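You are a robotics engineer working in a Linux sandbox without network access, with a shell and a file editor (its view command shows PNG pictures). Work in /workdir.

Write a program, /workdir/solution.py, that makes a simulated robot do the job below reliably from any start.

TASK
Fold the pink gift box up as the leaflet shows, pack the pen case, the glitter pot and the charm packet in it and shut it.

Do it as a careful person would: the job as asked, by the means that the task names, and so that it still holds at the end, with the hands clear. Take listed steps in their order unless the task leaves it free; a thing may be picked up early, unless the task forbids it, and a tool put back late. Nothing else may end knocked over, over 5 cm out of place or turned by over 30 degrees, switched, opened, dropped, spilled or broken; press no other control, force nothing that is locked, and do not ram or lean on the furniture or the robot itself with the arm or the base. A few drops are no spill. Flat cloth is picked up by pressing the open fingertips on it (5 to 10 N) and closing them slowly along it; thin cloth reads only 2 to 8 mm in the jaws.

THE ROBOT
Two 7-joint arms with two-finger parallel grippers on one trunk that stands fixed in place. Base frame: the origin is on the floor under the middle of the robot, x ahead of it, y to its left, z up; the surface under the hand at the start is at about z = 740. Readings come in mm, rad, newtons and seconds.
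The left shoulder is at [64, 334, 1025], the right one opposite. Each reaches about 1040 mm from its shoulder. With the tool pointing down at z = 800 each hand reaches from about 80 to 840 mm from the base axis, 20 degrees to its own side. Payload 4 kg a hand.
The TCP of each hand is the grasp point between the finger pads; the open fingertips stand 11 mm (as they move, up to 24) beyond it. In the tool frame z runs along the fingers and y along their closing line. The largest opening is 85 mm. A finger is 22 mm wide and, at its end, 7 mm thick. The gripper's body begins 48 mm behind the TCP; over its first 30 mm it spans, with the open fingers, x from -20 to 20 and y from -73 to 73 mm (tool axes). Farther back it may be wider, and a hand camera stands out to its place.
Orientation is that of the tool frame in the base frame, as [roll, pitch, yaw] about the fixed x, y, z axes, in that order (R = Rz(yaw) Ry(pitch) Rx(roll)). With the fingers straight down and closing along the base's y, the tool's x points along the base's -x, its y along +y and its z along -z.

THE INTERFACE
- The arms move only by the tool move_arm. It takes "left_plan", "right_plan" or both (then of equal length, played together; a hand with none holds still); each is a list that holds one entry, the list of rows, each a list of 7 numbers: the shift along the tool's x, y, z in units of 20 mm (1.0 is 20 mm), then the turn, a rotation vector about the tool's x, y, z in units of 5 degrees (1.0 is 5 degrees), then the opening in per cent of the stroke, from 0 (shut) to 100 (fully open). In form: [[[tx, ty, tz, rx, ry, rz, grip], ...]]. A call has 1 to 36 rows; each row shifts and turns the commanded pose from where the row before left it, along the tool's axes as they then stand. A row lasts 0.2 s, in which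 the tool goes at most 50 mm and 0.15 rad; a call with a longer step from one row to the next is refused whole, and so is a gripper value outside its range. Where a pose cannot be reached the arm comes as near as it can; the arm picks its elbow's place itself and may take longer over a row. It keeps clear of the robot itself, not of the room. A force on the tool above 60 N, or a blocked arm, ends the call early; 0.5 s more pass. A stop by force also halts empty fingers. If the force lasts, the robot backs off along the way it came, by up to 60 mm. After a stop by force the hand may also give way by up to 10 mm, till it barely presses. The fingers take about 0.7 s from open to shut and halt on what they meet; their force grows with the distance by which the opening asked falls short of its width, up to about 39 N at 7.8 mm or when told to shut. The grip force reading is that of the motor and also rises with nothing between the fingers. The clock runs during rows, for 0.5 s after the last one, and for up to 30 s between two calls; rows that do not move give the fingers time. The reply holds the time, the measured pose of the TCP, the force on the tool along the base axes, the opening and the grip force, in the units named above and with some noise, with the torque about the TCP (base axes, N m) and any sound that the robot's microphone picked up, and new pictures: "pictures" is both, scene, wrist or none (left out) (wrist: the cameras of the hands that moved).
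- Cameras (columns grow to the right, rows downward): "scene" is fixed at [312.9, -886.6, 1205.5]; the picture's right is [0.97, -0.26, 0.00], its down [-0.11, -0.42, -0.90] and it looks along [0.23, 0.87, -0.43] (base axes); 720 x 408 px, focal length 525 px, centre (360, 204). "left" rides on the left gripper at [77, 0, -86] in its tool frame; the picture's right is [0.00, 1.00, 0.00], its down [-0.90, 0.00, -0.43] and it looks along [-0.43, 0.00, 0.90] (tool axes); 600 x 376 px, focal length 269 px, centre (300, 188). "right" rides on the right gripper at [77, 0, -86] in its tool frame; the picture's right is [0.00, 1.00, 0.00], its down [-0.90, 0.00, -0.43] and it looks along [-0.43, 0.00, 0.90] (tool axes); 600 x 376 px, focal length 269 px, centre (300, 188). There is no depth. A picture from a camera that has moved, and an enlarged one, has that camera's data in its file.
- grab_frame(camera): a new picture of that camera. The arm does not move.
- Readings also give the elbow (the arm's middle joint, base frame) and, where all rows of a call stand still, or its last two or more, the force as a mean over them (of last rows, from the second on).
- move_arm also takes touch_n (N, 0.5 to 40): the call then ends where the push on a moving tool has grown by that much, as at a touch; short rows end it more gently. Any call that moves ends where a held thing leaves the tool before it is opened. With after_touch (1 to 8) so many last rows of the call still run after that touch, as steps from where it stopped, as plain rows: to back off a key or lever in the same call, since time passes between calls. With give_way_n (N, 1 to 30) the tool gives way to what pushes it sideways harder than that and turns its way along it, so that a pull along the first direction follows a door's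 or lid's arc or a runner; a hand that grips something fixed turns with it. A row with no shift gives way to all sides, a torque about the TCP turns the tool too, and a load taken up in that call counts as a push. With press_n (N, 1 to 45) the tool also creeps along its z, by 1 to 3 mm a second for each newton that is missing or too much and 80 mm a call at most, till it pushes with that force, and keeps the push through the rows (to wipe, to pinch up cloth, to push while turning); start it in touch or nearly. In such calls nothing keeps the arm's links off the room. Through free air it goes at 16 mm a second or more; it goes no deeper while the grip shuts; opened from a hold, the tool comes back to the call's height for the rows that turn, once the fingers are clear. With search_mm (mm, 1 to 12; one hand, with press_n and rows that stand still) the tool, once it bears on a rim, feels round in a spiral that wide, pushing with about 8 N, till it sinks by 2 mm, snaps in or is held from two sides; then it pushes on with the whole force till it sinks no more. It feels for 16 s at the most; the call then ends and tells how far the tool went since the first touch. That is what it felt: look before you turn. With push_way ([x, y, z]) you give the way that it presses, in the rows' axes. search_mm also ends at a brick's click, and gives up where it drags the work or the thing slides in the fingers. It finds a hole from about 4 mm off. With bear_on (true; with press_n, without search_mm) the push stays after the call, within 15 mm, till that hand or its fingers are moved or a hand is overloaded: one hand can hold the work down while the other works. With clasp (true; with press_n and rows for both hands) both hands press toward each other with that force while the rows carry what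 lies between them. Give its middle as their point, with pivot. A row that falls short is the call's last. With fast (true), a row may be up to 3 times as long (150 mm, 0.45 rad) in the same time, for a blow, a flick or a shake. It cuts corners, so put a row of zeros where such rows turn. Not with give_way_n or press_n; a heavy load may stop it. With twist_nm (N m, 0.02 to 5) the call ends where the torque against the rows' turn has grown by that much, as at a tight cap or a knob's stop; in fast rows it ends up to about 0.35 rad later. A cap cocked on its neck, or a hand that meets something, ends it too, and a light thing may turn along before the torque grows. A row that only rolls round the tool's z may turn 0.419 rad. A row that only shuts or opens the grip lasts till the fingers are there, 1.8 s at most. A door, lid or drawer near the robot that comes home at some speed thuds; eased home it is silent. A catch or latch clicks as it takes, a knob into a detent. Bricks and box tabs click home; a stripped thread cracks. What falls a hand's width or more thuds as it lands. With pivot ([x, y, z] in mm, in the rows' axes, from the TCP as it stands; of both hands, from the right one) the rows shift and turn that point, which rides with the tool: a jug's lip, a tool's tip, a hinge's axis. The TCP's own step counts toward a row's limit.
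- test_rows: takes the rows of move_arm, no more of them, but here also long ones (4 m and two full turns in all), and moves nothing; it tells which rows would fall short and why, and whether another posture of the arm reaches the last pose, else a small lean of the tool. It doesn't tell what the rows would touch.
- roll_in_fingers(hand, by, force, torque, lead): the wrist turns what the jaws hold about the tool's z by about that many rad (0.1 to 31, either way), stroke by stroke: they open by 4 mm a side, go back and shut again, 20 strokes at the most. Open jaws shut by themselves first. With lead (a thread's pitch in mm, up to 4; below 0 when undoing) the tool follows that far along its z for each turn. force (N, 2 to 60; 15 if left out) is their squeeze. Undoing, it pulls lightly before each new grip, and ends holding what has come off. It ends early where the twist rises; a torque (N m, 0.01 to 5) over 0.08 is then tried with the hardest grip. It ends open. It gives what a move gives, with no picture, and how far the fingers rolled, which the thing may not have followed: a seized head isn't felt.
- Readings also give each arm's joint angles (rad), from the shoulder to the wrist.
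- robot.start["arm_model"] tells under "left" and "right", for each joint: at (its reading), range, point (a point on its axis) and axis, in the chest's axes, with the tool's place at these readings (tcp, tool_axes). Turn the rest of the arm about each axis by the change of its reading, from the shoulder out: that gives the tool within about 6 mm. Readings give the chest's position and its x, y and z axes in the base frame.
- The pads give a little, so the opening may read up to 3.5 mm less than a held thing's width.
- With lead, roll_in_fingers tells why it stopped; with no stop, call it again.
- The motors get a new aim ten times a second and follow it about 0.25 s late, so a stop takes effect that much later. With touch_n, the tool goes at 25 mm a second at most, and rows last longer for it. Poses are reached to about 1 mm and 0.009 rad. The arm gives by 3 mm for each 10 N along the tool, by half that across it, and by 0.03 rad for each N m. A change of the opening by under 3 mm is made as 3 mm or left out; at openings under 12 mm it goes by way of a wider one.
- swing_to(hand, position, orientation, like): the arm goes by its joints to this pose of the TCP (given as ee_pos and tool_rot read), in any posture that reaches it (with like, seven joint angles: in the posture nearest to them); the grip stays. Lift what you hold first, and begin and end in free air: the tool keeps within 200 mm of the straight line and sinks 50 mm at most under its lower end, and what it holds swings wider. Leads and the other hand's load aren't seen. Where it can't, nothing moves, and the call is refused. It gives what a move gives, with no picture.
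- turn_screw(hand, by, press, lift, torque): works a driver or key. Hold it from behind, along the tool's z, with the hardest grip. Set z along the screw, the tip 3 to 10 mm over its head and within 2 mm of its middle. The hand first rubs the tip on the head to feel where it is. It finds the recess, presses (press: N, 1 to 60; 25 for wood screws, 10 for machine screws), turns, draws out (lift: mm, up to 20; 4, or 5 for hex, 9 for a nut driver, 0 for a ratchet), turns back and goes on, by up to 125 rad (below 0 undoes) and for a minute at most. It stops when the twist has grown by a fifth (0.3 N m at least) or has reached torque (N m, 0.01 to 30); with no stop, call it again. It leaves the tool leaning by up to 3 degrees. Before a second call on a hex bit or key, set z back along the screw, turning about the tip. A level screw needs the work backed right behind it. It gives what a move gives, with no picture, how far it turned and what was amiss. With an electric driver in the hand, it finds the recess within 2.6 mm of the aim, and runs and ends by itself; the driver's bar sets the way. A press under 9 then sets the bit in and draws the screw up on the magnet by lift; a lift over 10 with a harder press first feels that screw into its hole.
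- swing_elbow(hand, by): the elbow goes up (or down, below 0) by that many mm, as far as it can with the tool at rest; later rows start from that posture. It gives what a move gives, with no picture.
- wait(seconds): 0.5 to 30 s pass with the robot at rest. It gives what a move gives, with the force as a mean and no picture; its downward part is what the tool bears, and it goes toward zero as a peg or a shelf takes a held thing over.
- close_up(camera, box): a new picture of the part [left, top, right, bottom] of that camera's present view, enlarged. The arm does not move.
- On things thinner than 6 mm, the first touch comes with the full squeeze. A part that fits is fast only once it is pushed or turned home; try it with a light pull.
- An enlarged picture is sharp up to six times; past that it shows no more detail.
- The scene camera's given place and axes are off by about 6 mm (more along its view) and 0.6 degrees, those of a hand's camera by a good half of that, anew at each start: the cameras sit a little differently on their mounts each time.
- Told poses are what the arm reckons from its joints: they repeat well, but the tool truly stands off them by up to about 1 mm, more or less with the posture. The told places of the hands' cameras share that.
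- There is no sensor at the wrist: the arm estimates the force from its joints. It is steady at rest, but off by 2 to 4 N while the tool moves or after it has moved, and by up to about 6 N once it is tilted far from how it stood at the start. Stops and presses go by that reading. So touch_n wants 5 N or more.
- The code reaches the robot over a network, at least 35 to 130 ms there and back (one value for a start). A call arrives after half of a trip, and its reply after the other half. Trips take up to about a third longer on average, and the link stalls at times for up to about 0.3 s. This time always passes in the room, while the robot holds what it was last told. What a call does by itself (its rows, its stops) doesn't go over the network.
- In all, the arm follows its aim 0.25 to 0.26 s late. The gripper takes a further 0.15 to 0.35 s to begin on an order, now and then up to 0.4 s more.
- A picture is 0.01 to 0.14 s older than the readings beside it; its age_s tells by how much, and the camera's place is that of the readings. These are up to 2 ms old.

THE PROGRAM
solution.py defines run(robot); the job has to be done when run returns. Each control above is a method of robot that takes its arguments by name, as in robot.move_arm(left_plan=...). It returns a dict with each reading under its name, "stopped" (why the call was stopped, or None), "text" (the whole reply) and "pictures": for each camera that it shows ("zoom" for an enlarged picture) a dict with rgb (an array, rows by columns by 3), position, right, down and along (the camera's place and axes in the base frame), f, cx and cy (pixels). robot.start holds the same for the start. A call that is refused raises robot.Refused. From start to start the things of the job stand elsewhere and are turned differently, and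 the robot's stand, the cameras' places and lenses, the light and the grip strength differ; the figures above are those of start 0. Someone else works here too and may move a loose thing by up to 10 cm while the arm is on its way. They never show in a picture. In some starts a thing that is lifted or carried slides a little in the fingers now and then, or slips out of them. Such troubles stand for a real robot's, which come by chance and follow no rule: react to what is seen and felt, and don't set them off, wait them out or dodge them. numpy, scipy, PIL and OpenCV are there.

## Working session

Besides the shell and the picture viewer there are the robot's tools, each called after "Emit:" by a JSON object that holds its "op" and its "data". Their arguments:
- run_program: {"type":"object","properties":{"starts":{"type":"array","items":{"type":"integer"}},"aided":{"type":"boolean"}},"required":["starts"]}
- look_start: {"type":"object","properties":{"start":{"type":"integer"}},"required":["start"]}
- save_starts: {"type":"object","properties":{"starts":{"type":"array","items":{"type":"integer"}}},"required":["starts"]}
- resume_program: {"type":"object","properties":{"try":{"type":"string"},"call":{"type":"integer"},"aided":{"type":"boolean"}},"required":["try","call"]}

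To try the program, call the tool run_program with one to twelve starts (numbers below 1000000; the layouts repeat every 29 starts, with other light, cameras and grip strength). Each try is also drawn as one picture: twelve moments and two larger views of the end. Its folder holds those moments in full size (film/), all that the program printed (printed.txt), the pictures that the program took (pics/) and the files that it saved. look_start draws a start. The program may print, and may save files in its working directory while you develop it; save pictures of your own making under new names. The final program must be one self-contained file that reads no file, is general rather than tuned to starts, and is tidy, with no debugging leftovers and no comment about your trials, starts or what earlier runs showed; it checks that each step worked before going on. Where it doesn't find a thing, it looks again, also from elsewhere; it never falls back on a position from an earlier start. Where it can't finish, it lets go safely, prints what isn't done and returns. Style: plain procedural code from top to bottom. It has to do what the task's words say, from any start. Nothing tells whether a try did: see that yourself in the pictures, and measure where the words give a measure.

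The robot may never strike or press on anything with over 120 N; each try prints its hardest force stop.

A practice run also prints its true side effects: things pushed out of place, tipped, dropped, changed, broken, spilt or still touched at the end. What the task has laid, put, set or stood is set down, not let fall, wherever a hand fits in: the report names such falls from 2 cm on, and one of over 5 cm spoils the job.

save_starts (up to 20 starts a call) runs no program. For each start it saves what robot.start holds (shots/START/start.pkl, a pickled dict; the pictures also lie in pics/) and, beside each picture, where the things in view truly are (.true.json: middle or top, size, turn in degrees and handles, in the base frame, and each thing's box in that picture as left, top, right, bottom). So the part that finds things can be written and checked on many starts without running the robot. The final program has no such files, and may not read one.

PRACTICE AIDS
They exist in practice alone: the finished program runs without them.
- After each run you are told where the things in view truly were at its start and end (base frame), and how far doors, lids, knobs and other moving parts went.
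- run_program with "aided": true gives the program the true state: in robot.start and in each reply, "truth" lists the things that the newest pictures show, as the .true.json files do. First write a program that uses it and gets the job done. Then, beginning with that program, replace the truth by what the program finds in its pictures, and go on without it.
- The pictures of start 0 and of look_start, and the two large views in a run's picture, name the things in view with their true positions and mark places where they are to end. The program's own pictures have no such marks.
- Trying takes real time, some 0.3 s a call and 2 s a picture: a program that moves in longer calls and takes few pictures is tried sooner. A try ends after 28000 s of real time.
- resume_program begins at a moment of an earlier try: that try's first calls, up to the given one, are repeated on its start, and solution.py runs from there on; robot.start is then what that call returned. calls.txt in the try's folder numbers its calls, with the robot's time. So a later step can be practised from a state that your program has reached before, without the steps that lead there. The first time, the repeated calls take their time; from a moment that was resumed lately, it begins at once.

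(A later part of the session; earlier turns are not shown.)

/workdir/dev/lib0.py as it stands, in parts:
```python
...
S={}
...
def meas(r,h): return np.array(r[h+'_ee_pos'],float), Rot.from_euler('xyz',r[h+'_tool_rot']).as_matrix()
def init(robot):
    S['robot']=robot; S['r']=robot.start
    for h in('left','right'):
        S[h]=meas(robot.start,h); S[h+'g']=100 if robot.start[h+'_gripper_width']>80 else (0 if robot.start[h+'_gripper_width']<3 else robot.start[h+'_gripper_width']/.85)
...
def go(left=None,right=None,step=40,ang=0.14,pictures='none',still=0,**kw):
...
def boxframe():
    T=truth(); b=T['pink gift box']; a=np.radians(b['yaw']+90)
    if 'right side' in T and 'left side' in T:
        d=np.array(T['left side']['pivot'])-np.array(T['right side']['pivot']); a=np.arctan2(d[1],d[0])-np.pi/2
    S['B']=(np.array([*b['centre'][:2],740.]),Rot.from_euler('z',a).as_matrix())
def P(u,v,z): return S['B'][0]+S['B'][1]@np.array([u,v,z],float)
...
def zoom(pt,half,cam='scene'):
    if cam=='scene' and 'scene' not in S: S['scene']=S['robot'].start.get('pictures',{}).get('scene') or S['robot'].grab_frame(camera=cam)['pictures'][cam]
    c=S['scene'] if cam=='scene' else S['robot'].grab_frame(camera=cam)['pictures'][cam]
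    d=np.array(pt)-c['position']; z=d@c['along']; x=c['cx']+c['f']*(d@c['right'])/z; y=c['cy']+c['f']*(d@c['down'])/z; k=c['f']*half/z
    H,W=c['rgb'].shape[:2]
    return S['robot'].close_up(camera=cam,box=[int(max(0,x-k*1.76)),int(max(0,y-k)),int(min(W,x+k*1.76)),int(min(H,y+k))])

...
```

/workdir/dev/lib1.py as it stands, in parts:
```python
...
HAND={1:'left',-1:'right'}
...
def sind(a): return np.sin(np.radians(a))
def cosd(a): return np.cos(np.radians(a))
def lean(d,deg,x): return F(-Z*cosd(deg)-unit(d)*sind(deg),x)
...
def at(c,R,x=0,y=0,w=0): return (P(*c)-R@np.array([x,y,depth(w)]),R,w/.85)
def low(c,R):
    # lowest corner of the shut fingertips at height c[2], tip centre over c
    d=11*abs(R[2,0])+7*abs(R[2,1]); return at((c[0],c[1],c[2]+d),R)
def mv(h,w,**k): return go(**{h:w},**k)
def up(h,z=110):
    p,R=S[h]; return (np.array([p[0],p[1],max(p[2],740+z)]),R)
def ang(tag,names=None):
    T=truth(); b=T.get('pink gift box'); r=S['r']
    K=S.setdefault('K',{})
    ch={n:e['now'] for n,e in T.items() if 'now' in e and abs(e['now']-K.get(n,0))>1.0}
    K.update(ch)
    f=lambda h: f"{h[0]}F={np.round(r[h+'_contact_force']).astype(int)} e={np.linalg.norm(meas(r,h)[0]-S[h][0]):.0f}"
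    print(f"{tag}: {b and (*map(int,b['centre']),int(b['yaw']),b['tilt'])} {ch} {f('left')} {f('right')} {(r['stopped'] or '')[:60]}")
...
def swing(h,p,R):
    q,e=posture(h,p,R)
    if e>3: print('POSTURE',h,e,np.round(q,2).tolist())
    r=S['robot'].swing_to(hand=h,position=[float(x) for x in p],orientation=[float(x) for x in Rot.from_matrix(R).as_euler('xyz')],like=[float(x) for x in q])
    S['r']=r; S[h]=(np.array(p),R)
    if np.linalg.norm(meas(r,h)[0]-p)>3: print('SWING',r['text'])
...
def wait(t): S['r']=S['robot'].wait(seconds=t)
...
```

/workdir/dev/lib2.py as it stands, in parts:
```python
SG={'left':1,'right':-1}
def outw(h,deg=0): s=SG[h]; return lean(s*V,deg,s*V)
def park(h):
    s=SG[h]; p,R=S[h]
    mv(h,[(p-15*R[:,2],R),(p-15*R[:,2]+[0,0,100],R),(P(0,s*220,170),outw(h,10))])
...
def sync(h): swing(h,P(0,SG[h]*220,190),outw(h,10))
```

```bash
cd /workdir && cat >> dev/lib2.py <<'EOF'
def force(h): return np.array(S['r'][h+'_contact_force'])
def hold2(h,u,v,R,z=3,N=40):
    mv(h,[up(h),low((u,v,90),R),low((u,v,z+6),R)],still=2); f0=force(h)
    p=low((u,v,z-9),R)[0]
    mv(h,[(p,R)],step=3,still=2)
    for goal in (N*.7,N,N):
        f=force(h)-f0; p=p+0.5*(f-[0,0,goal]); mv(h,[(p,R)],step=4,still=2)
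    print('   hold',(force(h)-f0).round(1),(meas(S['r'],h)[0]-p).round(1))
def fold3(h,hinge,out,L,top,dwell,R,N=15):
    hinge=np.array(hinge,float); sx=11*np.sign(R[:,0]@S['B'][1]@-out); lift=7*abs(R[2,1])
    def E(r,z): return at(hinge+r*out+(z+lift)*Z,R,sx)
    def pt(a,r): return E(r*cosd(a),r*sind(a))
    bite=7
    mv(h,[up(h),E(L+6,80),E(L+6,8)],still=2); f0=force(h)
    mv(h,[E(L+6,-1.5),E(L-bite,-1.5)],step=4,still=2)
    for k in range(5):
        f=force(h)-f0; fh=f@S['B'][1]@out-0.4*max(0,f[2])
        if fh>N-2: break
        bite+=min(5,max(2,(N-fh)*.6))
        mv(h,[E(L-bite,-1.5)],step=3,still=2)
    ang(f'bite {bite:.1f} {fh:.1f}')
    mv(h,[pt(a,L-bite) for a in np.linspace(0,45,13)],step=10); ang('pry')
    mv(h,[E(L+4,(L-bite)*.7),E(L+4,1)],step=8); ang('rel')
    mv(h,[E(L-10,1)]+[pt(a,L-10) for a in np.linspace(6,90,15)],step=6); ang('90')
    w=[E((L-10)*cosd(a)+1.4*sind(a),1.4+(L-10)*sind(a)-1.4*cosd(a)) for a in np.linspace(98,top,10)]
    mv(h,w,step=12); wait(dwell); ang('swept')
    mv(h,w[::-1]+[E(22,L-5),E(22,80)],step=15); ang('rel')
def drag(u,v,goal,yaw,N=12):
    o,B=S['B']; Rs={h:outw(h,20) for h in SG}
    go(**{h:[up(h),low((u,SG[h]*v,80),Rs[h]),low((u,SG[h]*v,8),Rs[h])] for h in SG},still=1)
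    go(**{h:[low((u,SG[h]*v,3-N/2),Rs[h])] for h in SG},step=3,still=1); ang('pressed')
    a=np.radians(yaw)-np.arctan2(B[1,0],B[0,0]); d=np.array([*goal,740])-o
    n=int(max(np.linalg.norm(d)+abs(a)*v,8)/6)+1
    T=lambda k: Rot.from_euler('z',a*k).as_matrix()
    go(**{h:[(o+d*k+T(k)@(S[h][0]-o),T(k)@Rs[h]) for k in np.linspace(0,1,n+1)[1:]] for h in SG},still=2); ang('dragged')
    go(**{h:[(S[h][0]+[0,0,90],S[h][1])] for h in SG}); boxframe()
EOF
cat > dev/e13.py <<'EOF'
def run(robot):
    init(robot); boxframe(); ang('start'); sync('left'); sync('right')
    drag(0,45,(345,-55),0)
    park('left'); park('right')
    for s in (-1,1):
        o=HAND[-s]; h=HAND[s]
        hold2(o,190,-s*25,outw(o,20)); boxframe(); ang('hold')
        fold3(h,(210,s*86.7,0),s*V,40.3,156,10,outw(h))
        park(h); park(o)
    hold2('left',190,25,outw('left',20)); boxframe()
    R=lean(-V,10,U); swing('right',P(300,-20,150),R)
    fold3('right',(267.5,-20,0),U,39.5,178,12,R)
    park('right'); park('left')
    go(left=[S['left']],right=[S['right']],pictures='both'); boxframe(); zoom(P(130,0,20),130)
EOF
cat dev/lib0.py dev/lib1.py dev/lib2.py dev/e13.py > solution.py
```

```text
(no output)
```

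Emit:
{"op": "resume_program", "data": {"try": "022_start12", "call": 80, "aided": true}}

```text
start 12: the program ran to its end; ended at 407 s after 62 calls; force stops 0; side effects: none; picture: runs/024_start12/film.png
truly, at the start (base frame, mm): pink gift box middle [439.0, -52.0, 741.0], turned -94.0 degrees; pen case middle [464.0, 223.0, 749.0], turned -73.0 degrees; pink gift box inside top [441.0, -52.0, 743.0], turned -94.0 degrees; glitter pot middle [401.0, -352.0, 750.0], turned -89.0 degrees; charm packet middle [472.0, -328.0, 749.0], turned -71.0 degrees; pink gift box left side middle [448.0, 63.0, 741.0], turned to 0.0 degrees (shut 90.0, open 0.0); pink gift box left back ear middle [547.0, 56.0, 741.0], turned to 0.0 degrees (shut 90.0, open 0.0); pink gift box left front ear middle [345.0, 70.0, 741.0], turned to -0.0 degrees (shut 90.0, open 0.0); pink gift box back wall middle [540.0, -60.0, 741.0], turned to -0.0 degrees (shut 90.0, open 0.0); pink gift box front wall middle [339.0, -45.0, 741.0], turned to -0.0 degrees (shut 90.0, open 0.0); pink gift box wall top middle [311.0, -43.0, 741.0], turned to -0.0 degrees (shut 90.0, open 0.0); pink gift box left lid wing middle [646.0, 38.0, 741.0], turned to 0.0 degrees (shut 90.0, open 0.0); pink gift box inner wall middle [284.0, -41.0, 741.0], turned to 0.0 degrees (shut 90.0, open 0.0); pink gift box lid middle [635.0, -67.0, 741.0], turned to 0.0 degrees (shut 90.0, open 0.0); pink gift box right back ear middle [531.0, -175.0, 741.0], turned to 0.0 degrees (shut 90.0, open 0.0); pink gift box right side middle [431.0, -168.0, 741.0], turned to 0.0 degrees (shut 90.0, open 0.0)
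truly, at the end (base frame, mm): pink gift box middle [374.0, -46.0, 742.0], turned -92.0 degrees; pen case middle [464.0, 223.0, 749.0], turned -73.0 degrees; pink gift box inside top [376.0, -46.0, 743.0], turned -92.0 degrees; glitter pot middle [401.0, -352.0, 750.0], turned -89.0 degrees; charm packet middle [472.0, -328.0, 749.0], turned -71.0 degrees; pink gift box left side middle [377.0, 46.0, 766.0], turned to 90.5 degrees (shut 90.0, open 0.0); pink gift box right side middle [371.0, -137.0, 766.0], turned to 90.5 degrees (shut 90.0, open 0.0); pink gift box left back ear middle [448.0, 16.0, 765.0], turned to 92.6 degrees (shut 90.0, open 0.0); pink gift box right back ear middle [444.0, -112.0, 765.0], turned to 91.7 degrees (shut 90.0, open 0.0); pink gift box right front ear middle [299.0, -106.0, 765.0], turned to 89.6 degrees (shut 90.0, open 0.0); pink gift box wall top middle [300.0, -43.0, 789.0], turned to 93.7 degrees (shut 90.0, open 0.0); pink gift box inner wall middle [304.0, -44.0, 765.0], turned to 85.4 degrees (shut 90.0, open 0.0); pink gift box front wall middle [297.0, -43.0, 766.0], turned to 89.4 degrees (shut 90.0, open 0.0); pink gift box left lid wing middle [576.0, 36.0, 760.0], turned to 89.2 degrees (shut 90.0, open 0.0); pink gift box right lid wing middle [570.0, -138.0, 760.0], turned to 90.4 degrees (shut 90.0, open 0.0); pink gift box back wall middle [475.0, -49.0, 742.0], turned to -0.0 degrees (shut 90.0, open 0.0)
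truly, parts that move: pink gift box left side turns from 90 (shut) to 0 (open) degrees: 0 at the start, 0 to 90.5 on the way, 90.5 at the end; pink gift box left back ear turns from 90 (shut) to 0 (open) degrees: 0 at the start, 0 to 93 on the way, 92.6 at the end; pink gift box left front ear turns from 90 (shut) to 0 (open) degrees: -0 at the start, -0 to -0 on the way, -0 at the end; pink gift box back wall turns from 90 (shut) to 0 (open) degrees: -0 at the start, -0.2 to 0.1 on the way, -0 at the end; pink gift box front wall turns from 90 (shut) to 0 (open) degrees: -0 at the start, -0 to 89.4 on the way, 89.4 at the end; pink gift box wall top turns from 90 (shut) to 0 (open) degrees: -0 at the start, -0 to 93.9 on the way, 93.7 at the end; pink gift box left lid wing turns from 90 (shut) to 0 (open) degrees: 0 at the start, 0 to 149.9 on the way, 89.2 at the end; pink gift box inner wall turns from 90 (shut) to 0 (open) degrees: 0 at the start, 0 to 85.4 on the way, 85.4 at the end
start: (445, -55, 741, -95, 0) {'right side': 90.5, 'left side': 90.5, 'right back ear': 92.0, 'left back ear': 93.0, 'wall top': 93.9, 'inner wall': 85.3, 'front wall': 89.4} lF=[ 2 -2  0] e=0 rF=[-1 -1  0] e=0 
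pressed: (445, -55, 741, -95, 0) {} lF=[ 0  2 12] e=6 rF=[-2 -3 13] e=5 
dragged: (385, -53, 741, -92, 0) {} lF=[ 8  3 13] e=7 rF=[ 5 -2 13] e=8 
   hold [-2.7  0.5 35.6] [ 6.7 -7.1 27.7]
hold: (382, -53, 742, -92, 0) {} lF=[ 0  0 38] e=29 rF=[ 1 -1  0] e=1 
bite 12.7 14.4: (382, -53, 742, -92, 0) {} lF=[ 0  1 38] e=29 rF=[ -2 -16   6] e=13 
pry: (382, -52, 742, -92, 0) {'right lid wing': 28.5} lF=[ 0  2 38] e=29 rF=[  0 -18   2] e=15 
rel: (382, -52, 742, -92, 0) {'right lid wing': 9.3} lF=[-1  2 39] e=29 rF=[-1  0  1] e=1 
90: (382, -52, 742, -92, 0) {'right lid wing': 88.5} lF=[-1  2 39] e=29 rF=[ 0 -4  2] e=3 
swept: (383, -52, 742, -92, 0) {'right lid wing': 152.0} lF=[ 0  2 39] e=29 rF=[ 1 -4  3] e=2 
rel: (383, -52, 742, -92, 0) {'right lid wing': 90.5} lF=[ 0  2 39] e=29 rF=[-1  1  0] e=1 
   hold [-2.1 -0.2 38.5] [ 8.3  2.4 24.3]
hold: (379, -48, 742, -91, 0) {} lF=[1 1 0] e=2 rF=[-3 -2 39] e=26 
bite 16.5 15.2: (379, -48, 742, -91, 0) {} lF=[-2 18  8] e=14 rF=[-3 -2 39] e=26 
pry: (380, -49, 742, -92, 0) {'left lid wing': 21.5} lF=[ 0 20  2] e=17 rF=[-2 -4 40] e=26 
rel: (380, -49, 742, -92, 0) {'left lid wing': 5.5} lF=[-1 -1  1] e=1 rF=[-2 -3 40] e=26 
90: (380, -49, 742, -92, 0) {'left lid wing': 85.0} lF=[0 5 2] e=2 rF=[-2 -3 40] e=26 
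swept: (380, -49, 742, -92, 0) {'left lid wing': 149.9} lF=[2 2 5] e=3 rF=[-2 -3 40] e=26 
rel: (380, -49, 742, -92, 0) {'left lid wing': 89.3} lF=[0 1 0] e=1 rF=[-2 -3 40] e=26 
   hold [-2.8  0.6 36.3] [ 7.1 -5.  27.5]
bite 9.0 15.1: (377, -50, 742, -92, 0) {'lid flap': 4.7} lF=[-2  2 39] e=29 rF=[14  1  0] e=10 
pry: (377, -49, 742, -92, 0) {'lid flap': 44.2} lF=[-2  2 39] e=29 rF=[10 -2  3] e=9 
rel: (377, -49, 742, -92, 0) {'lid flap': 18.2} lF=[-2  1 38] e=29 rF=[ 0 -1  2] e=1 
90: (377, -49, 742, -92, 0) {'lid flap': 90.2} lF=[-1  1 38] e=29 rF=[ 3  1 -1] e=1 
swept: (377, -49, 742, -92, 0) {'lid flap': 171.5} lF=[-1  1 38] e=29 rF=[ 0 -1  3] e=2 
rel: (377, -49, 742, -92, 0) {'lid flap': 103.1} lF=[-1  1 38] e=29 rF=[ 2 -2  1] e=1
```

```bash
cd /workdir; ls; ls dev; cat dev/lib0.py dev/lib1.py dev/lib2.py
```

```text
dev
pics
runs
shots
solution.py
start0
e1.py
e10.py
e11.py
e12.py
e13.py
e2.py
e3.py
e4.py
e5.py
e6.py
e7.py
e8.py
e9.py
last.sh
lib0.py
lib1.py
lib2.py
mont.py
rect.py
t.py
top.py
import numpy as np, json, cv2
from scipy.spatial.transform import Rotation as Rot
np.set_printoptions(precision=1, suppress=True, linewidth=200)
S={}
def unit(v): v=np.array(v,float); return v/np.linalg.norm(v)
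def meas(r,h): return np.array(r[h+'_ee_pos'],float), Rot.from_euler('xyz',r[h+'_tool_rot']).as_matrix()
def init(robot):
    S['robot']=robot; S['r']=robot.start
    for h in('left','right'):
        S[h]=meas(robot.start,h); S[h+'g']=100 if robot.start[h+'_gripper_width']>80 else (0 if robot.start[h+'_gripper_width']<3 else robot.start[h+'_gripper_width']/.85)
def frame(z,x):
    z=unit(z); x=np.array(x,float); x=unit(x-z*(x@z)); return np.column_stack([x,np.cross(z,x),z])
def rows_for(h,wps,step,ang):
    p,R=S[h]; g=S[h+'g']; out=[]
    for w in wps:
        q=np.array(w[0],float); Q=w[1] if len(w)>1 and w[1] is not None else R; g2=w[2] if len(w)>2 else g
        rv=Rot.from_matrix(R.T@Q).as_rotvec()
        n=max(1,int(np.ceil(np.linalg.norm(q-p)/step)),int(np.ceil(np.linalg.norm(rv)/ang)))
        d=(q-p)/n
        for i in range(n):
            out.append([*(R.T@d/20),*(np.degrees(rv/n)/5),g2]); R=R@Rot.from_rotvec(rv/n).as_matrix()
        p=q; g=g2
    return [[float(x) for x in r] for r in out],(p,R),g
def go(left=None,right=None,step=40,ang=0.14,pictures='none',still=0,**kw):
    pl={}
    for h,w in(('left',left),('right',right)):
        if w is not None:
            pl[h],S[h],S[h+'g']=rows_for(h,w,step,ang)
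    n=max(len(v) for v in pl.values())+still
    for h in pl: pl[h]+=[[0,0,0,0,0,0,S[h+'g']]]*(n-len(pl[h]))
    for i in range(0,n,36):
        r=S['robot'].move_arm(**{h+'_plan':[pl[h][i:i+36]] for h in pl},pictures=pictures if i+36>=n else 'none',**kw)
        S['r']=r
        ex=[l for l in r['text'].split('\n') if not l.startswith(('left_','right_','chest','t:','left joints','right joints','stopped in row','stops so far'))]
        if ex: print('  TEXT',ex)
        if 'out of reach' in r['text']: print(np.round(r['left_joint angles'],2).tolist(),np.round(r['right_joint angles'],2).tolist()); raise SystemExit
        if r['stopped']: break
    if r['stopped'] or 'press_n' in kw:
        for h in pl: S[h]=meas(r,h)
    return r
def show(tag,r=None,hands=('left','right')):
    r=r or S['r']
    s=f"{tag}: t={r['t']} stop={(r['stopped'] or '')[:70]}"
    for h in hands:
        p,R=meas(r,h)
        s+=f" | {h[0]} p={p} e={p-S[h][0]} F={np.array(r[h+'_contact_force'])} w={r[h+'_gripper_width']}"
    print(s)
def truth(r=None):
    r=r or S['r']
    return {e['name'].replace('pink gift box ',''):e for e in r.get('truth',[])}
def angles(r=None):
    T=truth(r); b=T.get('pink gift box')
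    print('   ',b and (b['centre'],b['yaw'],b['tilt']),{n:e['now'] for n,e in T.items() if 'now' in e and abs(e['now'])>0.5})
def boxframe():
    T=truth(); b=T['pink gift box']; a=np.radians(b['yaw']+90)
    if 'right side' in T and 'left side' in T:
        d=np.array(T['left side']['pivot'])-np.array(T['right side']['pivot']); a=np.arctan2(d[1],d[0])-np.pi/2
    S['B']=(np.array([*b['centre'][:2],740.]),Rot.from_euler('z',a).as_matrix())
def P(u,v,z): return S['B'][0]+S['B'][1]@np.array([u,v,z],float)
def F(z,x): return S['B'][1]@frame(z,x)
def zoom(pt,half,cam='scene'):
    if cam=='scene' and 'scene' not in S: S['scene']=S['robot'].start.get('pictures',{}).get('scene') or S['robot'].grab_frame(camera=cam)['pictures'][cam]
    c=S['scene'] if cam=='scene' else S['robot'].grab_frame(camera=cam)['pictures'][cam]
    d=np.array(pt)-c['position']; z=d@c['along']; x=c['cx']+c['f']*(d@c['right'])/z; y=c['cy']+c['f']*(d@c['down'])/z; k=c['f']*half/z
    H,W=c['rgb'].shape[:2]
    return S['robot'].close_up(camera=cam,box=[int(max(0,x-k*1.76)),int(max(0,y-k)),int(min(W,x+k*1.76)),int(min(H,y+k))])

def tip(p,R,d=24): return np.array(p)-R[:,2]*d
def A(tag):
    r=S['robot'].close_up(camera='scene',box=[0,0,720,408]) if False else S['r']
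    print(tag,end=' '); angles(r)
OTHER={'left':'right','right':'left'}
HAND={1:'left',-1:'right'}
U,V,Z=np.eye(3)
def sind(a): return np.sin(np.radians(a))
def cosd(a): return np.cos(np.radians(a))
def lean(d,deg,x): return F(-Z*cosd(deg)-unit(d)*sind(deg),x)
def depth(w): return 24-56.7+np.sqrt(57**2-(w/2-6)**2)
def at(c,R,x=0,y=0,w=0): return (P(*c)-R@np.array([x,y,depth(w)]),R,w/.85)
def low(c,R):
    # lowest corner of the shut fingertips at height c[2], tip centre over c
    d=11*abs(R[2,0])+7*abs(R[2,1]); return at((c[0],c[1],c[2]+d),R)
def mv(h,w,**k): return go(**{h:w},**k)
def up(h,z=110):
    p,R=S[h]; return (np.array([p[0],p[1],max(p[2],740+z)]),R)
def ang(tag,names=None):
    T=truth(); b=T.get('pink gift box'); r=S['r']
    K=S.setdefault('K',{})
    ch={n:e['now'] for n,e in T.items() if 'now' in e and abs(e['now']-K.get(n,0))>1.0}
    K.update(ch)
    f=lambda h: f"{h[0]}F={np.round(r[h+'_contact_force']).astype(int)} e={np.linalg.norm(meas(r,h)[0]-S[h][0]):.0f}"
    print(f"{tag}: {b and (*map(int,b['centre']),int(b['yaw']),b['tilt'])} {ch} {f('left')} {f('right')} {(r['stopped'] or '')[:60]}")
def hold(h,u,v,R,d=13):
    mv(h,[up(h),low((u,v,90),R),low((u,v,10),R)],still=1)
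    p=low((u,v,1),R)[0]
    mv(h,[(p,R),(p-[0,0,d-2],R)],step=3,still=1)
def park(h):
    s=1 if h=='left' else -1
    p,R=S[h]
    mv(h,[(p-15*R[:,2],R),(p-15*R[:,2]+[0,0,100],R),(P(0,s*220,170),lean(s*V,15,-s*V))])
def pry(h,hinge,out,L,top=65,bite=8.0,R=None):
    hinge=np.array(hinge,float)
    R=F(-Z,-out) if R is None else R
    mv(h,[up(h),at(hinge+out*(L+5)+Z*80,R,11),at(hinge+out*(L+5)+Z*8,R,11)],still=1)
    mv(h,[at(hinge+out*(L+5)-Z*2,R,11),at(hinge+out*(L-bite)-Z*2,R,11)],step=4,still=1)
    ang('bite')
    w=[at(hinge+(L-bite*(1-(a/top)**2*.5))*(out*cosd(a)+Z*sind(a)),R,11) for a in np.linspace(0,top,18)]
    mv(h,w,step=10); ang('pry')
    mv(h,[at(hinge+out*(L+8)+Z*(L*sind(top)),R,11)],step=8); ang('rel')
def sweep(h,hinge,out,s,a0,a1,tilt=25,tilt1=None):
    hinge=np.array(hinge,float); R=lean(out,tilt,-out); tilt1=tilt if tilt1 is None else tilt1
    z0=22*sind(tilt)+2
    w=[at(hinge+out*(s+22)+Z*40,R,11),at(hinge+out*(s+22)+Z*z0,R,11),at(hinge+out*(s+4)+Z*z0,R,11)]
    for a in np.arange(a0,a1+1,(a1-a0)/16):
        d=out*cosd(a)+Z*sind(a); n=-out*sind(a)+Z*cosd(a)
        R=lean(out,tilt+(tilt1-tilt)*max(0,(a-90)/(a1-90)),-out)
        w.append(at(hinge+Z*1.4+s*d-1.4*n,R,11))
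    mv(h,w,step=12,still=1); ang('swept')
    mv(h,w[-2:6:-2]+[at(hinge+out*(s+10)+Z*60,lean(out,tilt,-out),11)],step=15); ang('rel')
def side(s):
    h=HAND[s]
    pry(h,(0,s*91.6,0),s*V,48)
    sweep(h,(0,s*91.6,0),s*V,40,22,140)
def ear(s,e,end=165):
    # e=-1 front, +1 back
    h=HAND[s]; R=lean(s*V,0,-s*V)
    c=np.array([e*73.2,s*103,22.])
    pt=lambda a,r=42: c+r*(e*U*cosd(a)-s*V*sind(a))
    w=[up(h),at(pt(-35,52)+Z*60,R),at(pt(-35,52),R)]+[at(pt(a),R) for a in np.linspace(-20,end,16)]
    mv(h,w[:3]); mv(h,w[3:],step=15,still=1); ang(f'ear{s,e}')
    mv(h,[at(pt(end-40),R),at(pt(end-70),R),at(pt(end-75,48)+Z*60,R)],step=20); ang('rel')
from scipy.optimize import least_squares
def fk(h,q):
    st=S['robot'].start; m=st['arm_model'][h]; p=np.array(m['tcp']); R=np.array(m['tool_axes']).T
    Ts=Rot.from_rotvec(np.array(m['axis'])*(np.array(q)-m['at'])[:,None]).as_matrix()
    for T,c in zip(Ts[::-1],m['point'][::-1]):
        p=c+T@(p-c); R=T@R
    C=np.array(st['chest axes']).T
    return st['chest position']+C@p, C@R
def posture(h,p,R):
    lim=np.array(S['robot'].start['arm_model'][h]['range']); mid=lim.mean(1); half=(lim[:,1]-lim[:,0])/2
    def res(q):
        a,A=fk(h,q)
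        return np.r_[(a-p)/10,Rot.from_matrix(A@R.T).as_rotvec()*30,0.3*q[2],0.3*((q-mid)/half)**6]
    best=min((least_squares(res,[0.6,0.4,0,1.5,0,1.2,j],bounds=(lim[:,0],lim[:,1]),max_nfev=40) for j in (-2,2)),key=lambda s:s.cost)
    return best.x, np.linalg.norm(best.fun[:6])*10
def swing(h,p,R):
    q,e=posture(h,p,R)
    if e>3: print('POSTURE',h,e,np.round(q,2).tolist())
    r=S['robot'].swing_to(hand=h,position=[float(x) for x in p],orientation=[float(x) for x in Rot.from_matrix(R).as_euler('xyz')],like=[float(x) for x in q])
    S['r']=r; S[h]=(np.array(p),R)
    if np.linalg.norm(meas(r,h)[0]-p)>3: print('SWING',r['text'])
def onto(pt,n,R):
    nb=S['B'][1]@n
    return at(pt-n*(11*abs(nb@R[:,0])+7*abs(nb@R[:,1])),R)
def fdir(a): return np.array([-cosd(a),0,sind(a)])
def inner(al,be,s,off=1.4):
    g=al+be; n=np.array([sind(g),0,cosd(g)])
    return np.array([-76.7,0,1.4])+48*fdir(al)+7*fdir(al+be/2)+s*fdir(g)-off*n, n

def wait(t): S['r']=S['robot'].wait(seconds=t)
def crease(h,hinge,out,L,top,dwell=8,tilt=25):
    hinge=np.array(hinge,float); R=lean(out,tilt,-out); s=L-10
    def pt(a):
        d=out*cosd(a)+Z*sind(a); n=-out*sind(a)+Z*cosd(a)
        return onto(hinge+1.4*Z+s*d-1.4*n,n,R)
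    w=[at(hinge+out*(L+15)+Z*40,R,11),at(hinge+out*(L+15)+Z*11,R,11),at(hinge+out*(L-4)+Z*11,R,11)]
    mv(h,w+[pt(a) for a in np.linspace(25,top,16)],step=12); wait(dwell); ang('swept')
    mv(h,[pt(a) for a in np.linspace(top-10,55,8)]+[at(hinge+out*(L+5)+Z*60,R,11)],step=15); ang('rel')
def ear2(s,e,end,dwell):
    h=HAND[s]; R=lean(s*V,0,-s*V)
    c=np.array([e*73.2,s*91.6,14.])
    pt=lambda a,r=40: c+r*(e*U*cosd(a)-s*V*sind(a))
    mv(h,[up(h),at(pt(-75,48)+Z*60,R),at(pt(-75,48),R)])
    mv(h,[at(pt(a),R) for a in np.linspace(-60,end,16)],step=15); wait(dwell); ang(f'ear{s,e}')
    mv(h,[at(pt(a),R) for a in np.linspace(end-15,30,6)]+[at(pt(30)+Z*60,R)],step=20); ang('rel')
SG={'left':1,'right':-1}
def outw(h,deg=0): s=SG[h]; return lean(s*V,deg,s*V)
def park(h):
    s=SG[h]; p,R=S[h]
    mv(h,[(p-15*R[:,2],R),(p-15*R[:,2]+[0,0,100],R),(P(0,s*220,170),outw(h,10))])
def fold(h,hinge,out,L,top,dwell,R,bite=8.0):
    hinge=np.array(hinge,float); sx=11*np.sign(R[:,0]@S['B'][1]@-out)
    def pt(a,r): return at(hinge+r*(out*cosd(a)+Z*sind(a)),R,sx)
    mv(h,[up(h),at(hinge+out*(L+5)+Z*80,R,sx),at(hinge+out*(L+5)+Z*8,R,sx)],still=1)
    mv(h,[at(hinge+out*(L+5)-Z*2,R,sx),at(hinge+out*(L-bite)-Z*2,R,sx)],step=4,still=1)
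    ang('bite')
    mv(h,[pt(a,L-bite*(1-(a/65)**2*.5)) for a in np.linspace(0,65,18)],step=10); ang('pry')
    mv(h,[pt(a,np.interp(a,[65,90],[L-4,L-10])) for a in np.linspace(70,90,5)],step=10); ang('90')
    w=[at(hinge+1.4*Z+(L-10)*(out*cosd(a)+Z*sind(a))+1.4*(out*sind(a)-Z*cosd(a)),R,sx) for a in np.linspace(98,top,10)]
    mv(h,w,step=12); wait(dwell); ang('swept')
    mv(h,w[::-1]+[at(hinge+out*30+Z*(L-5),R,sx),at(hinge+out*30+Z*80,R,sx)],step=15); ang('rel')
def ear3(s,e,end,dwell):
    h=HAND[s]; R=outw(h)
    c=np.array([e*73.2,s*91.6,14.])
    pt=lambda a,r=40: c+r*(e*U*cosd(a)-s*V*sind(a))
    mv(h,[up(h),at(pt(-75,48)+Z*60,R),at(pt(-75,48),R)])
    mv(h,[at(pt(a),R) for a in np.linspace(-60,end,16)],step=15); wait(dwell); ang(f'ear{s,e}')
    mv(h,[at(pt(a),R) for a in np.linspace(end-15,45,6)]+[at(pt(45)+Z*60,R)],step=20); ang('rel')
def fold2(h,hinge,out,L,top,dwell,R,N=16):
    hinge=np.array(hinge,float); sx=11*np.sign(R[:,0]@S['B'][1]@-out); lift=7*abs(R[2,1])
    def E(c): return at(c+lift*Z,R,sx)
    def pt(a,r): return E(hinge+r*(out*cosd(a)+Z*sind(a)))
    bite=7
    mv(h,[up(h),E(hinge+out*(L+6)+Z*80),E(hinge+out*(L+6)+Z*8)],still=1)
    f0=np.array(S['r'][h+'_contact_force'])
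    mv(h,[E(hinge+out*(L+6)-Z*1.5),E(hinge+out*(L-bite)-Z*1.5)],step=4,still=2)
    for k in range(5):
        f=(np.array(S['r'][h+'_contact_force'])-f0); fh=f@S['B'][1]@out-0.4*max(0,f[2])
        print('   bite',bite,round(fh,1),f.round(1))
        if fh>N-2: break
        bite+=min(5,max(2,(N-fh)*.6))
        mv(h,[E(hinge+out*(L-bite)-Z*1.5)],step=3,still=2)
    ang('bite')
    mv(h,[E(hinge+out*(L*cosd(a)-np.interp(a,[0,20,60],[bite,bite,3]))+Z*(L-2)*sind(a)) for a in np.linspace(0,60,17)],step=10); ang('pry')
    if top<90: return
    mv(h,[pt(a,np.interp(a,[60,90],[L-4,L-10])) for a in np.linspace(66,90,5)],step=10)
    w=[E(hinge+1.4*Z+(L-10)*(out*cosd(a)+Z*sind(a))+1.4*(out*sind(a)-Z*cosd(a))) for a in np.linspace(98,top,10)]
    mv(h,w,step=12); wait(dwell); ang('swept')
    mv(h,w[::-1]+[E(hinge+out*22+Z*(L-5)),E(hinge+out*22+Z*80)],step=15); ang('rel')
def sync(h): swing(h,P(0,SG[h]*220,190),outw(h,10))
def force(h): return np.array(S['r'][h+'_contact_force'])
def hold2(h,u,v,R,z=3,N=40):
    mv(h,[up(h),low((u,v,90),R),low((u,v,z+6),R)],still=2); f0=force(h)
    p=low((u,v,z-9),R)[0]
    mv(h,[(p,R)],step=3,still=2)
    for goal in (N*.7,N,N):
        f=force(h)-f0; p=p+0.5*(f-[0,0,goal]); mv(h,[(p,R)],step=4,still=2)
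    print('   hold',(force(h)-f0).round(1),(meas(S['r'],h)[0]-p).round(1))
def fold3(h,hinge,out,L,top,dwell,R,N=15):
    hinge=np.array(hinge,float); sx=11*np.sign(R[:,0]@S['B'][1]@-out); lift=7*abs(R[2,1])
    def E(r,z): return at(hinge+r*out+(z+lift)*Z,R,sx)
    def pt(a,r): return E(r*cosd(a),r*sind(a))
    bite=7
    mv(h,[up(h),E(L+6,80),E(L+6,8)],still=2); f0=force(h)
    mv(h,[E(L+6,-1.5),E(L-bite,-1.5)],step=4,still=2)
    for k in range(5):
        f=force(h)-f0; fh=f@S['B'][1]@out-0.4*max(0,f[2])
        if fh>N-2: break
        bite+=min(5,max(2,(N-fh)*.6))
        mv(h,[E(L-bite,-1.5)],step=3,still=2)
    ang(f'bite {bite:.1f} {fh:.1f}')
    mv(h,[pt(a,L-bite) for a in np.linspace(0,45,13)],step=10); ang('pry')
    mv(h,[E(L+4,(L-bite)*.7),E(L+4,1)],step=8); ang('rel')
    mv(h,[E(L-10,1)]+[pt(a,L-10) for a in np.linspace(6,90,15)],step=6); ang('90')
    w=[E((L-10)*cosd(a)+1.4*sind(a),1.4+(L-10)*sind(a)-1.4*cosd(a)) for a in np.linspace(98,top,10)]
    mv(h,w,step=12); wait(dwell); ang('swept')
    mv(h,w[::-1]+[E(22,L-5),E(22,80)],step=15); ang('rel')
def drag(u,v,goal,yaw,N=12):
    o,B=S['B']; Rs={h:outw(h,20) for h in SG}
    go(**{h:[up(h),low((u,SG[h]*v,80),Rs[h]),low((u,SG[h]*v,8),Rs[h])] for h in SG},still=1)
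    go(**{h:[low((u,SG[h]*v,3-N/2),Rs[h])] for h in SG},step=3,still=1); ang('pressed')
    a=np.radians(yaw)-np.arctan2(B[1,0],B[0,0]); d=np.array([*goal,740])-o
    n=int(max(np.linalg.norm(d)+abs(a)*v,8)/6)+1
    T=lambda k: Rot.from_euler('z',a*k).as_matrix()
    go(**{h:[(o+d*k+T(k)@(S[h][0]-o),T(k)@Rs[h]) for k in np.linspace(0,1,n+1)[1:]] for h in SG},still=2); ang('dragged')
    go(**{h:[(S[h][0]+[0,0,90],S[h][1])] for h in SG}); boxframe()
```

```bash
cd /workdir; for f in e9 e10 e11 e12 e13 e14; do echo "#### $f"; cat dev/$f.py 2>/dev/null; done; cat dev/last.sh; ls tries 2>/dev/null || ls -d */
```

```text
#### e9
def run(robot):
    init(robot); boxframe()
    for s in (1,-1): swing(HAND[s],P(0,s*220,220),outw(HAND[s],10))
    go(left=[(*S['left'],0)],right=[(*S['right'],0)],pictures='both',still=4)
    for s in (-1,1):
        o=HAND[-s]; h=HAND[s]
        hold(o,0,-s*25,outw(o,20),19); boxframe(); ang('hold'); print(meas(S['r'],o)[0])
        fold(h,(0,s*91.6,0),s*V,48,175,12,outw(h)); print(meas(S['r'],o)[0]); boxframe()
        ear3(s,-1,142,7); ear3(s,1,138,7); print(meas(S['r'],o)[0])
        park(h); park(o)
    go(left=[S['left']],right=[S['right']],pictures='both'); ang('end'); zoom(P(0,0,20),110)
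    print(np.round(S['r']['left_joint angles'],2).tolist(),np.round(S['r']['right_joint angles'],2).tolist())
#### e10
def run(robot):
    init(robot); boxframe(); ang('start')
    hold('right',35,-35,outw('right',25),19); ang('hold')
    h='left'; R=F(-Z,U)
    swing(h,P(-170,10,160),R)
    mv(h,[S[h]],pictures='wrist'); boxframe()
    hinge=np.array([-128,10,0.]); out=-U; L=49; bite=8
    mv(h,[at(hinge+out*(L+5)+Z*80,R,11),at(hinge+out*(L+5)+Z*8,R,11)],still=1)
    mv(h,[at(hinge+out*(L+5)-Z*2,R,11),at(hinge+out*(L-bite)-Z*2,R,11)],step=4,still=1); ang('bite')
    mv(h,[at(hinge+(L-bite*(1-(a/65)**2*.5))*(out*cosd(a)+Z*sind(a)),R,11) for a in np.linspace(0,65,18)],step=10); ang('pry'); boxframe()
    arc=lambda a,r: at((-76.7-r*cosd(a),10,1.4+r*sind(a)),R,11)
    for a0,a1 in((33,60),(64,90),(94,116)):
        mv(h,[arc(a,np.interp(a,[33,60],[79,77])) for a in np.linspace(a0,a1,7)],step=12); ang(f'up {a1}')
    zoom(P(-70,0,40),70)
    def roll(b,s=28):
        p,n=inner(91,b,s); return onto(p+10*V,n,R)
    for b0,b1 in ((65,100),(105,135),(140,160),(163,175),(178,186)):
        r=mv(h,[roll(b) for b in np.linspace(b0,b1,5)],step=15); ang(f'over {b1}')
        if b1 in (135,186): zoom(P(-70,0,40),70)
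    p,R=S[h]; z=p[2]-764; print('tip z',z)
    for zz in (17,13,9,5):
        r=mv(h,[(np.array([p[0],p[1],764+zz]),R)],step=3,still=1); ang(f'down {zz}')
        if 'click' in r['text'] or r['left_contact_force'][2]>25: break
    zoom(P(-70,0,40),70)
    p,R=S[h]; mv(h,[(p+[20,0,0],R),(p+[20,0,90],R)],step=10); ang('rel'); zoom(P(-70,0,40),70)
#### e11
def run(robot):
    init(robot); boxframe(); ang('start')
    h='left'
    p,n=inner(91,65,30); p=p+10*V
    mv(h,[onto(p,n,F(-Z,U*cosd(a)+V*sind(a))) for a in np.linspace(0,90,13)]); ang('yaw')
    R=F(-Z,V); sy=np.sign(R[:,1]@S['B'][1]@U)
    def E(u,z,w): return at((u,10,z),R,0,sy*w/2,w)
    p0=p+np.array([0,0,2.5])
    mv(h,[E(p0[0],p0[2],w) for w in (10,25,40,55,70)],still=2); ang('open')
    arc=lambda d,r,w: E(-69.7+r*sind(d)+1.4*cosd(d),48.5-r*cosd(d)+1.4*sind(d),w)
    mv(h,[E(-42,60,70)]+[arc(d,np.interp(d,[35,90],[41,30]),np.interp(d,[35,90],[48,70])) for d in np.linspace(90,35,9)],step=15,still=2); ang('rolled')
    zoom(P(-70,0,40),70)
    for u,z,w in ((-50,12,36),(-54,11,26)):
        r=mv(h,[E(u,z,w)],step=3,still=2); ang(f'push {u,z,w} {r["left_gripper_width"]}')
    for c,w in ((-69,18),(-71,10),(-73,0)):
        q=at((c,10,11),R,0,0,15); r=mv(h,[(q[0],R,w/.85)],step=3,still=3); ang(f'pinch {c,w} {r["left_gripper_width"]} {r["left_grip_force"]}')
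    zoom(P(-70,0,40),70)
    p,R=S[h]; r=mv(h,[(p-[0,0,6],R)],step=2,still=2); ang('down')
    r=mv(h,[(p-[0,0,6],R,12/.85)],still=4); ang('ease')
    r=mv(h,[(p-[0,0,6],R,40)],still=4); ang('open')
    p,R=S[h]; mv(h,[(p+[0,0,90],R)],step=10); ang('rel'); zoom(P(-70,0,40),70)
#### e12
def run(robot):
    init(robot); boxframe(); ang('start')
    h='left'; R=S[h][1]
    mv(h,[(S[h][0],R,0),at((-73,10,60),R)],still=2)
    for z in (48,44,40,36,32):
        r=mv(h,[at((-73,10,z),R)],step=3,still=2); ang(f'press {z}')
        if r['left_contact_force'][2]>30: break
    wait(6); ang('dwell')
    mv(h,[at((-73,10,120),R)],step=15); ang('rel'); zoom(P(-70,0,40),70)
    p,R=S['right']; S['right']=(p-[0,0,17],R)
    park('right'); park('left')
    go(left=[S['left']],right=[S['right']],pictures='both'); boxframe()
    for s in (-1,1):
        o=HAND[-s]; h=HAND[s]
        hold(o,190,-s*25,outw(o,20),19); boxframe(); ang('hold')
        fold(h,(210,s*86.7,0),s*V,40.3,168,10,outw(h))
        park(h); park(o)
    go(left=[S['left']],right=[S['right']],pictures='both'); boxframe(); zoom(P(130,0,20),130)
#### e13
def run(robot):
    init(robot); boxframe(); ang('start'); sync('left'); sync('right')
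    drag(0,45,(345,-55),0)
    park('left'); park('right')
    for s in (-1,1):
        o=HAND[-s]; h=HAND[s]
        hold2(o,190,-s*25,outw(o,20)); boxframe(); ang('hold')
        fold3(h,(210,s*86.7,0),s*V,40.3,156,10,outw(h))
        park(h); park(o)
    hold2('left',190,25,outw('left',20)); boxframe()
    R=lean(-V,10,U); swing('right',P(300,-20,150),R)
    fold3('right',(267.5,-20,0),U,39.5,178,12,R)
    park('right'); park('left')
    go(left=[S['left']],right=[S['right']],pictures='both'); boxframe(); zoom(P(130,0,20),130)
#### e14
d=$(ls -d /workdir/runs/* | tail -1); echo $d; cat $d/printed.txt | head -${1:-80} | cut -c1-260; tail -1 $d/calls.txt
dev/
pics/
runs/
shots/
start0/
```

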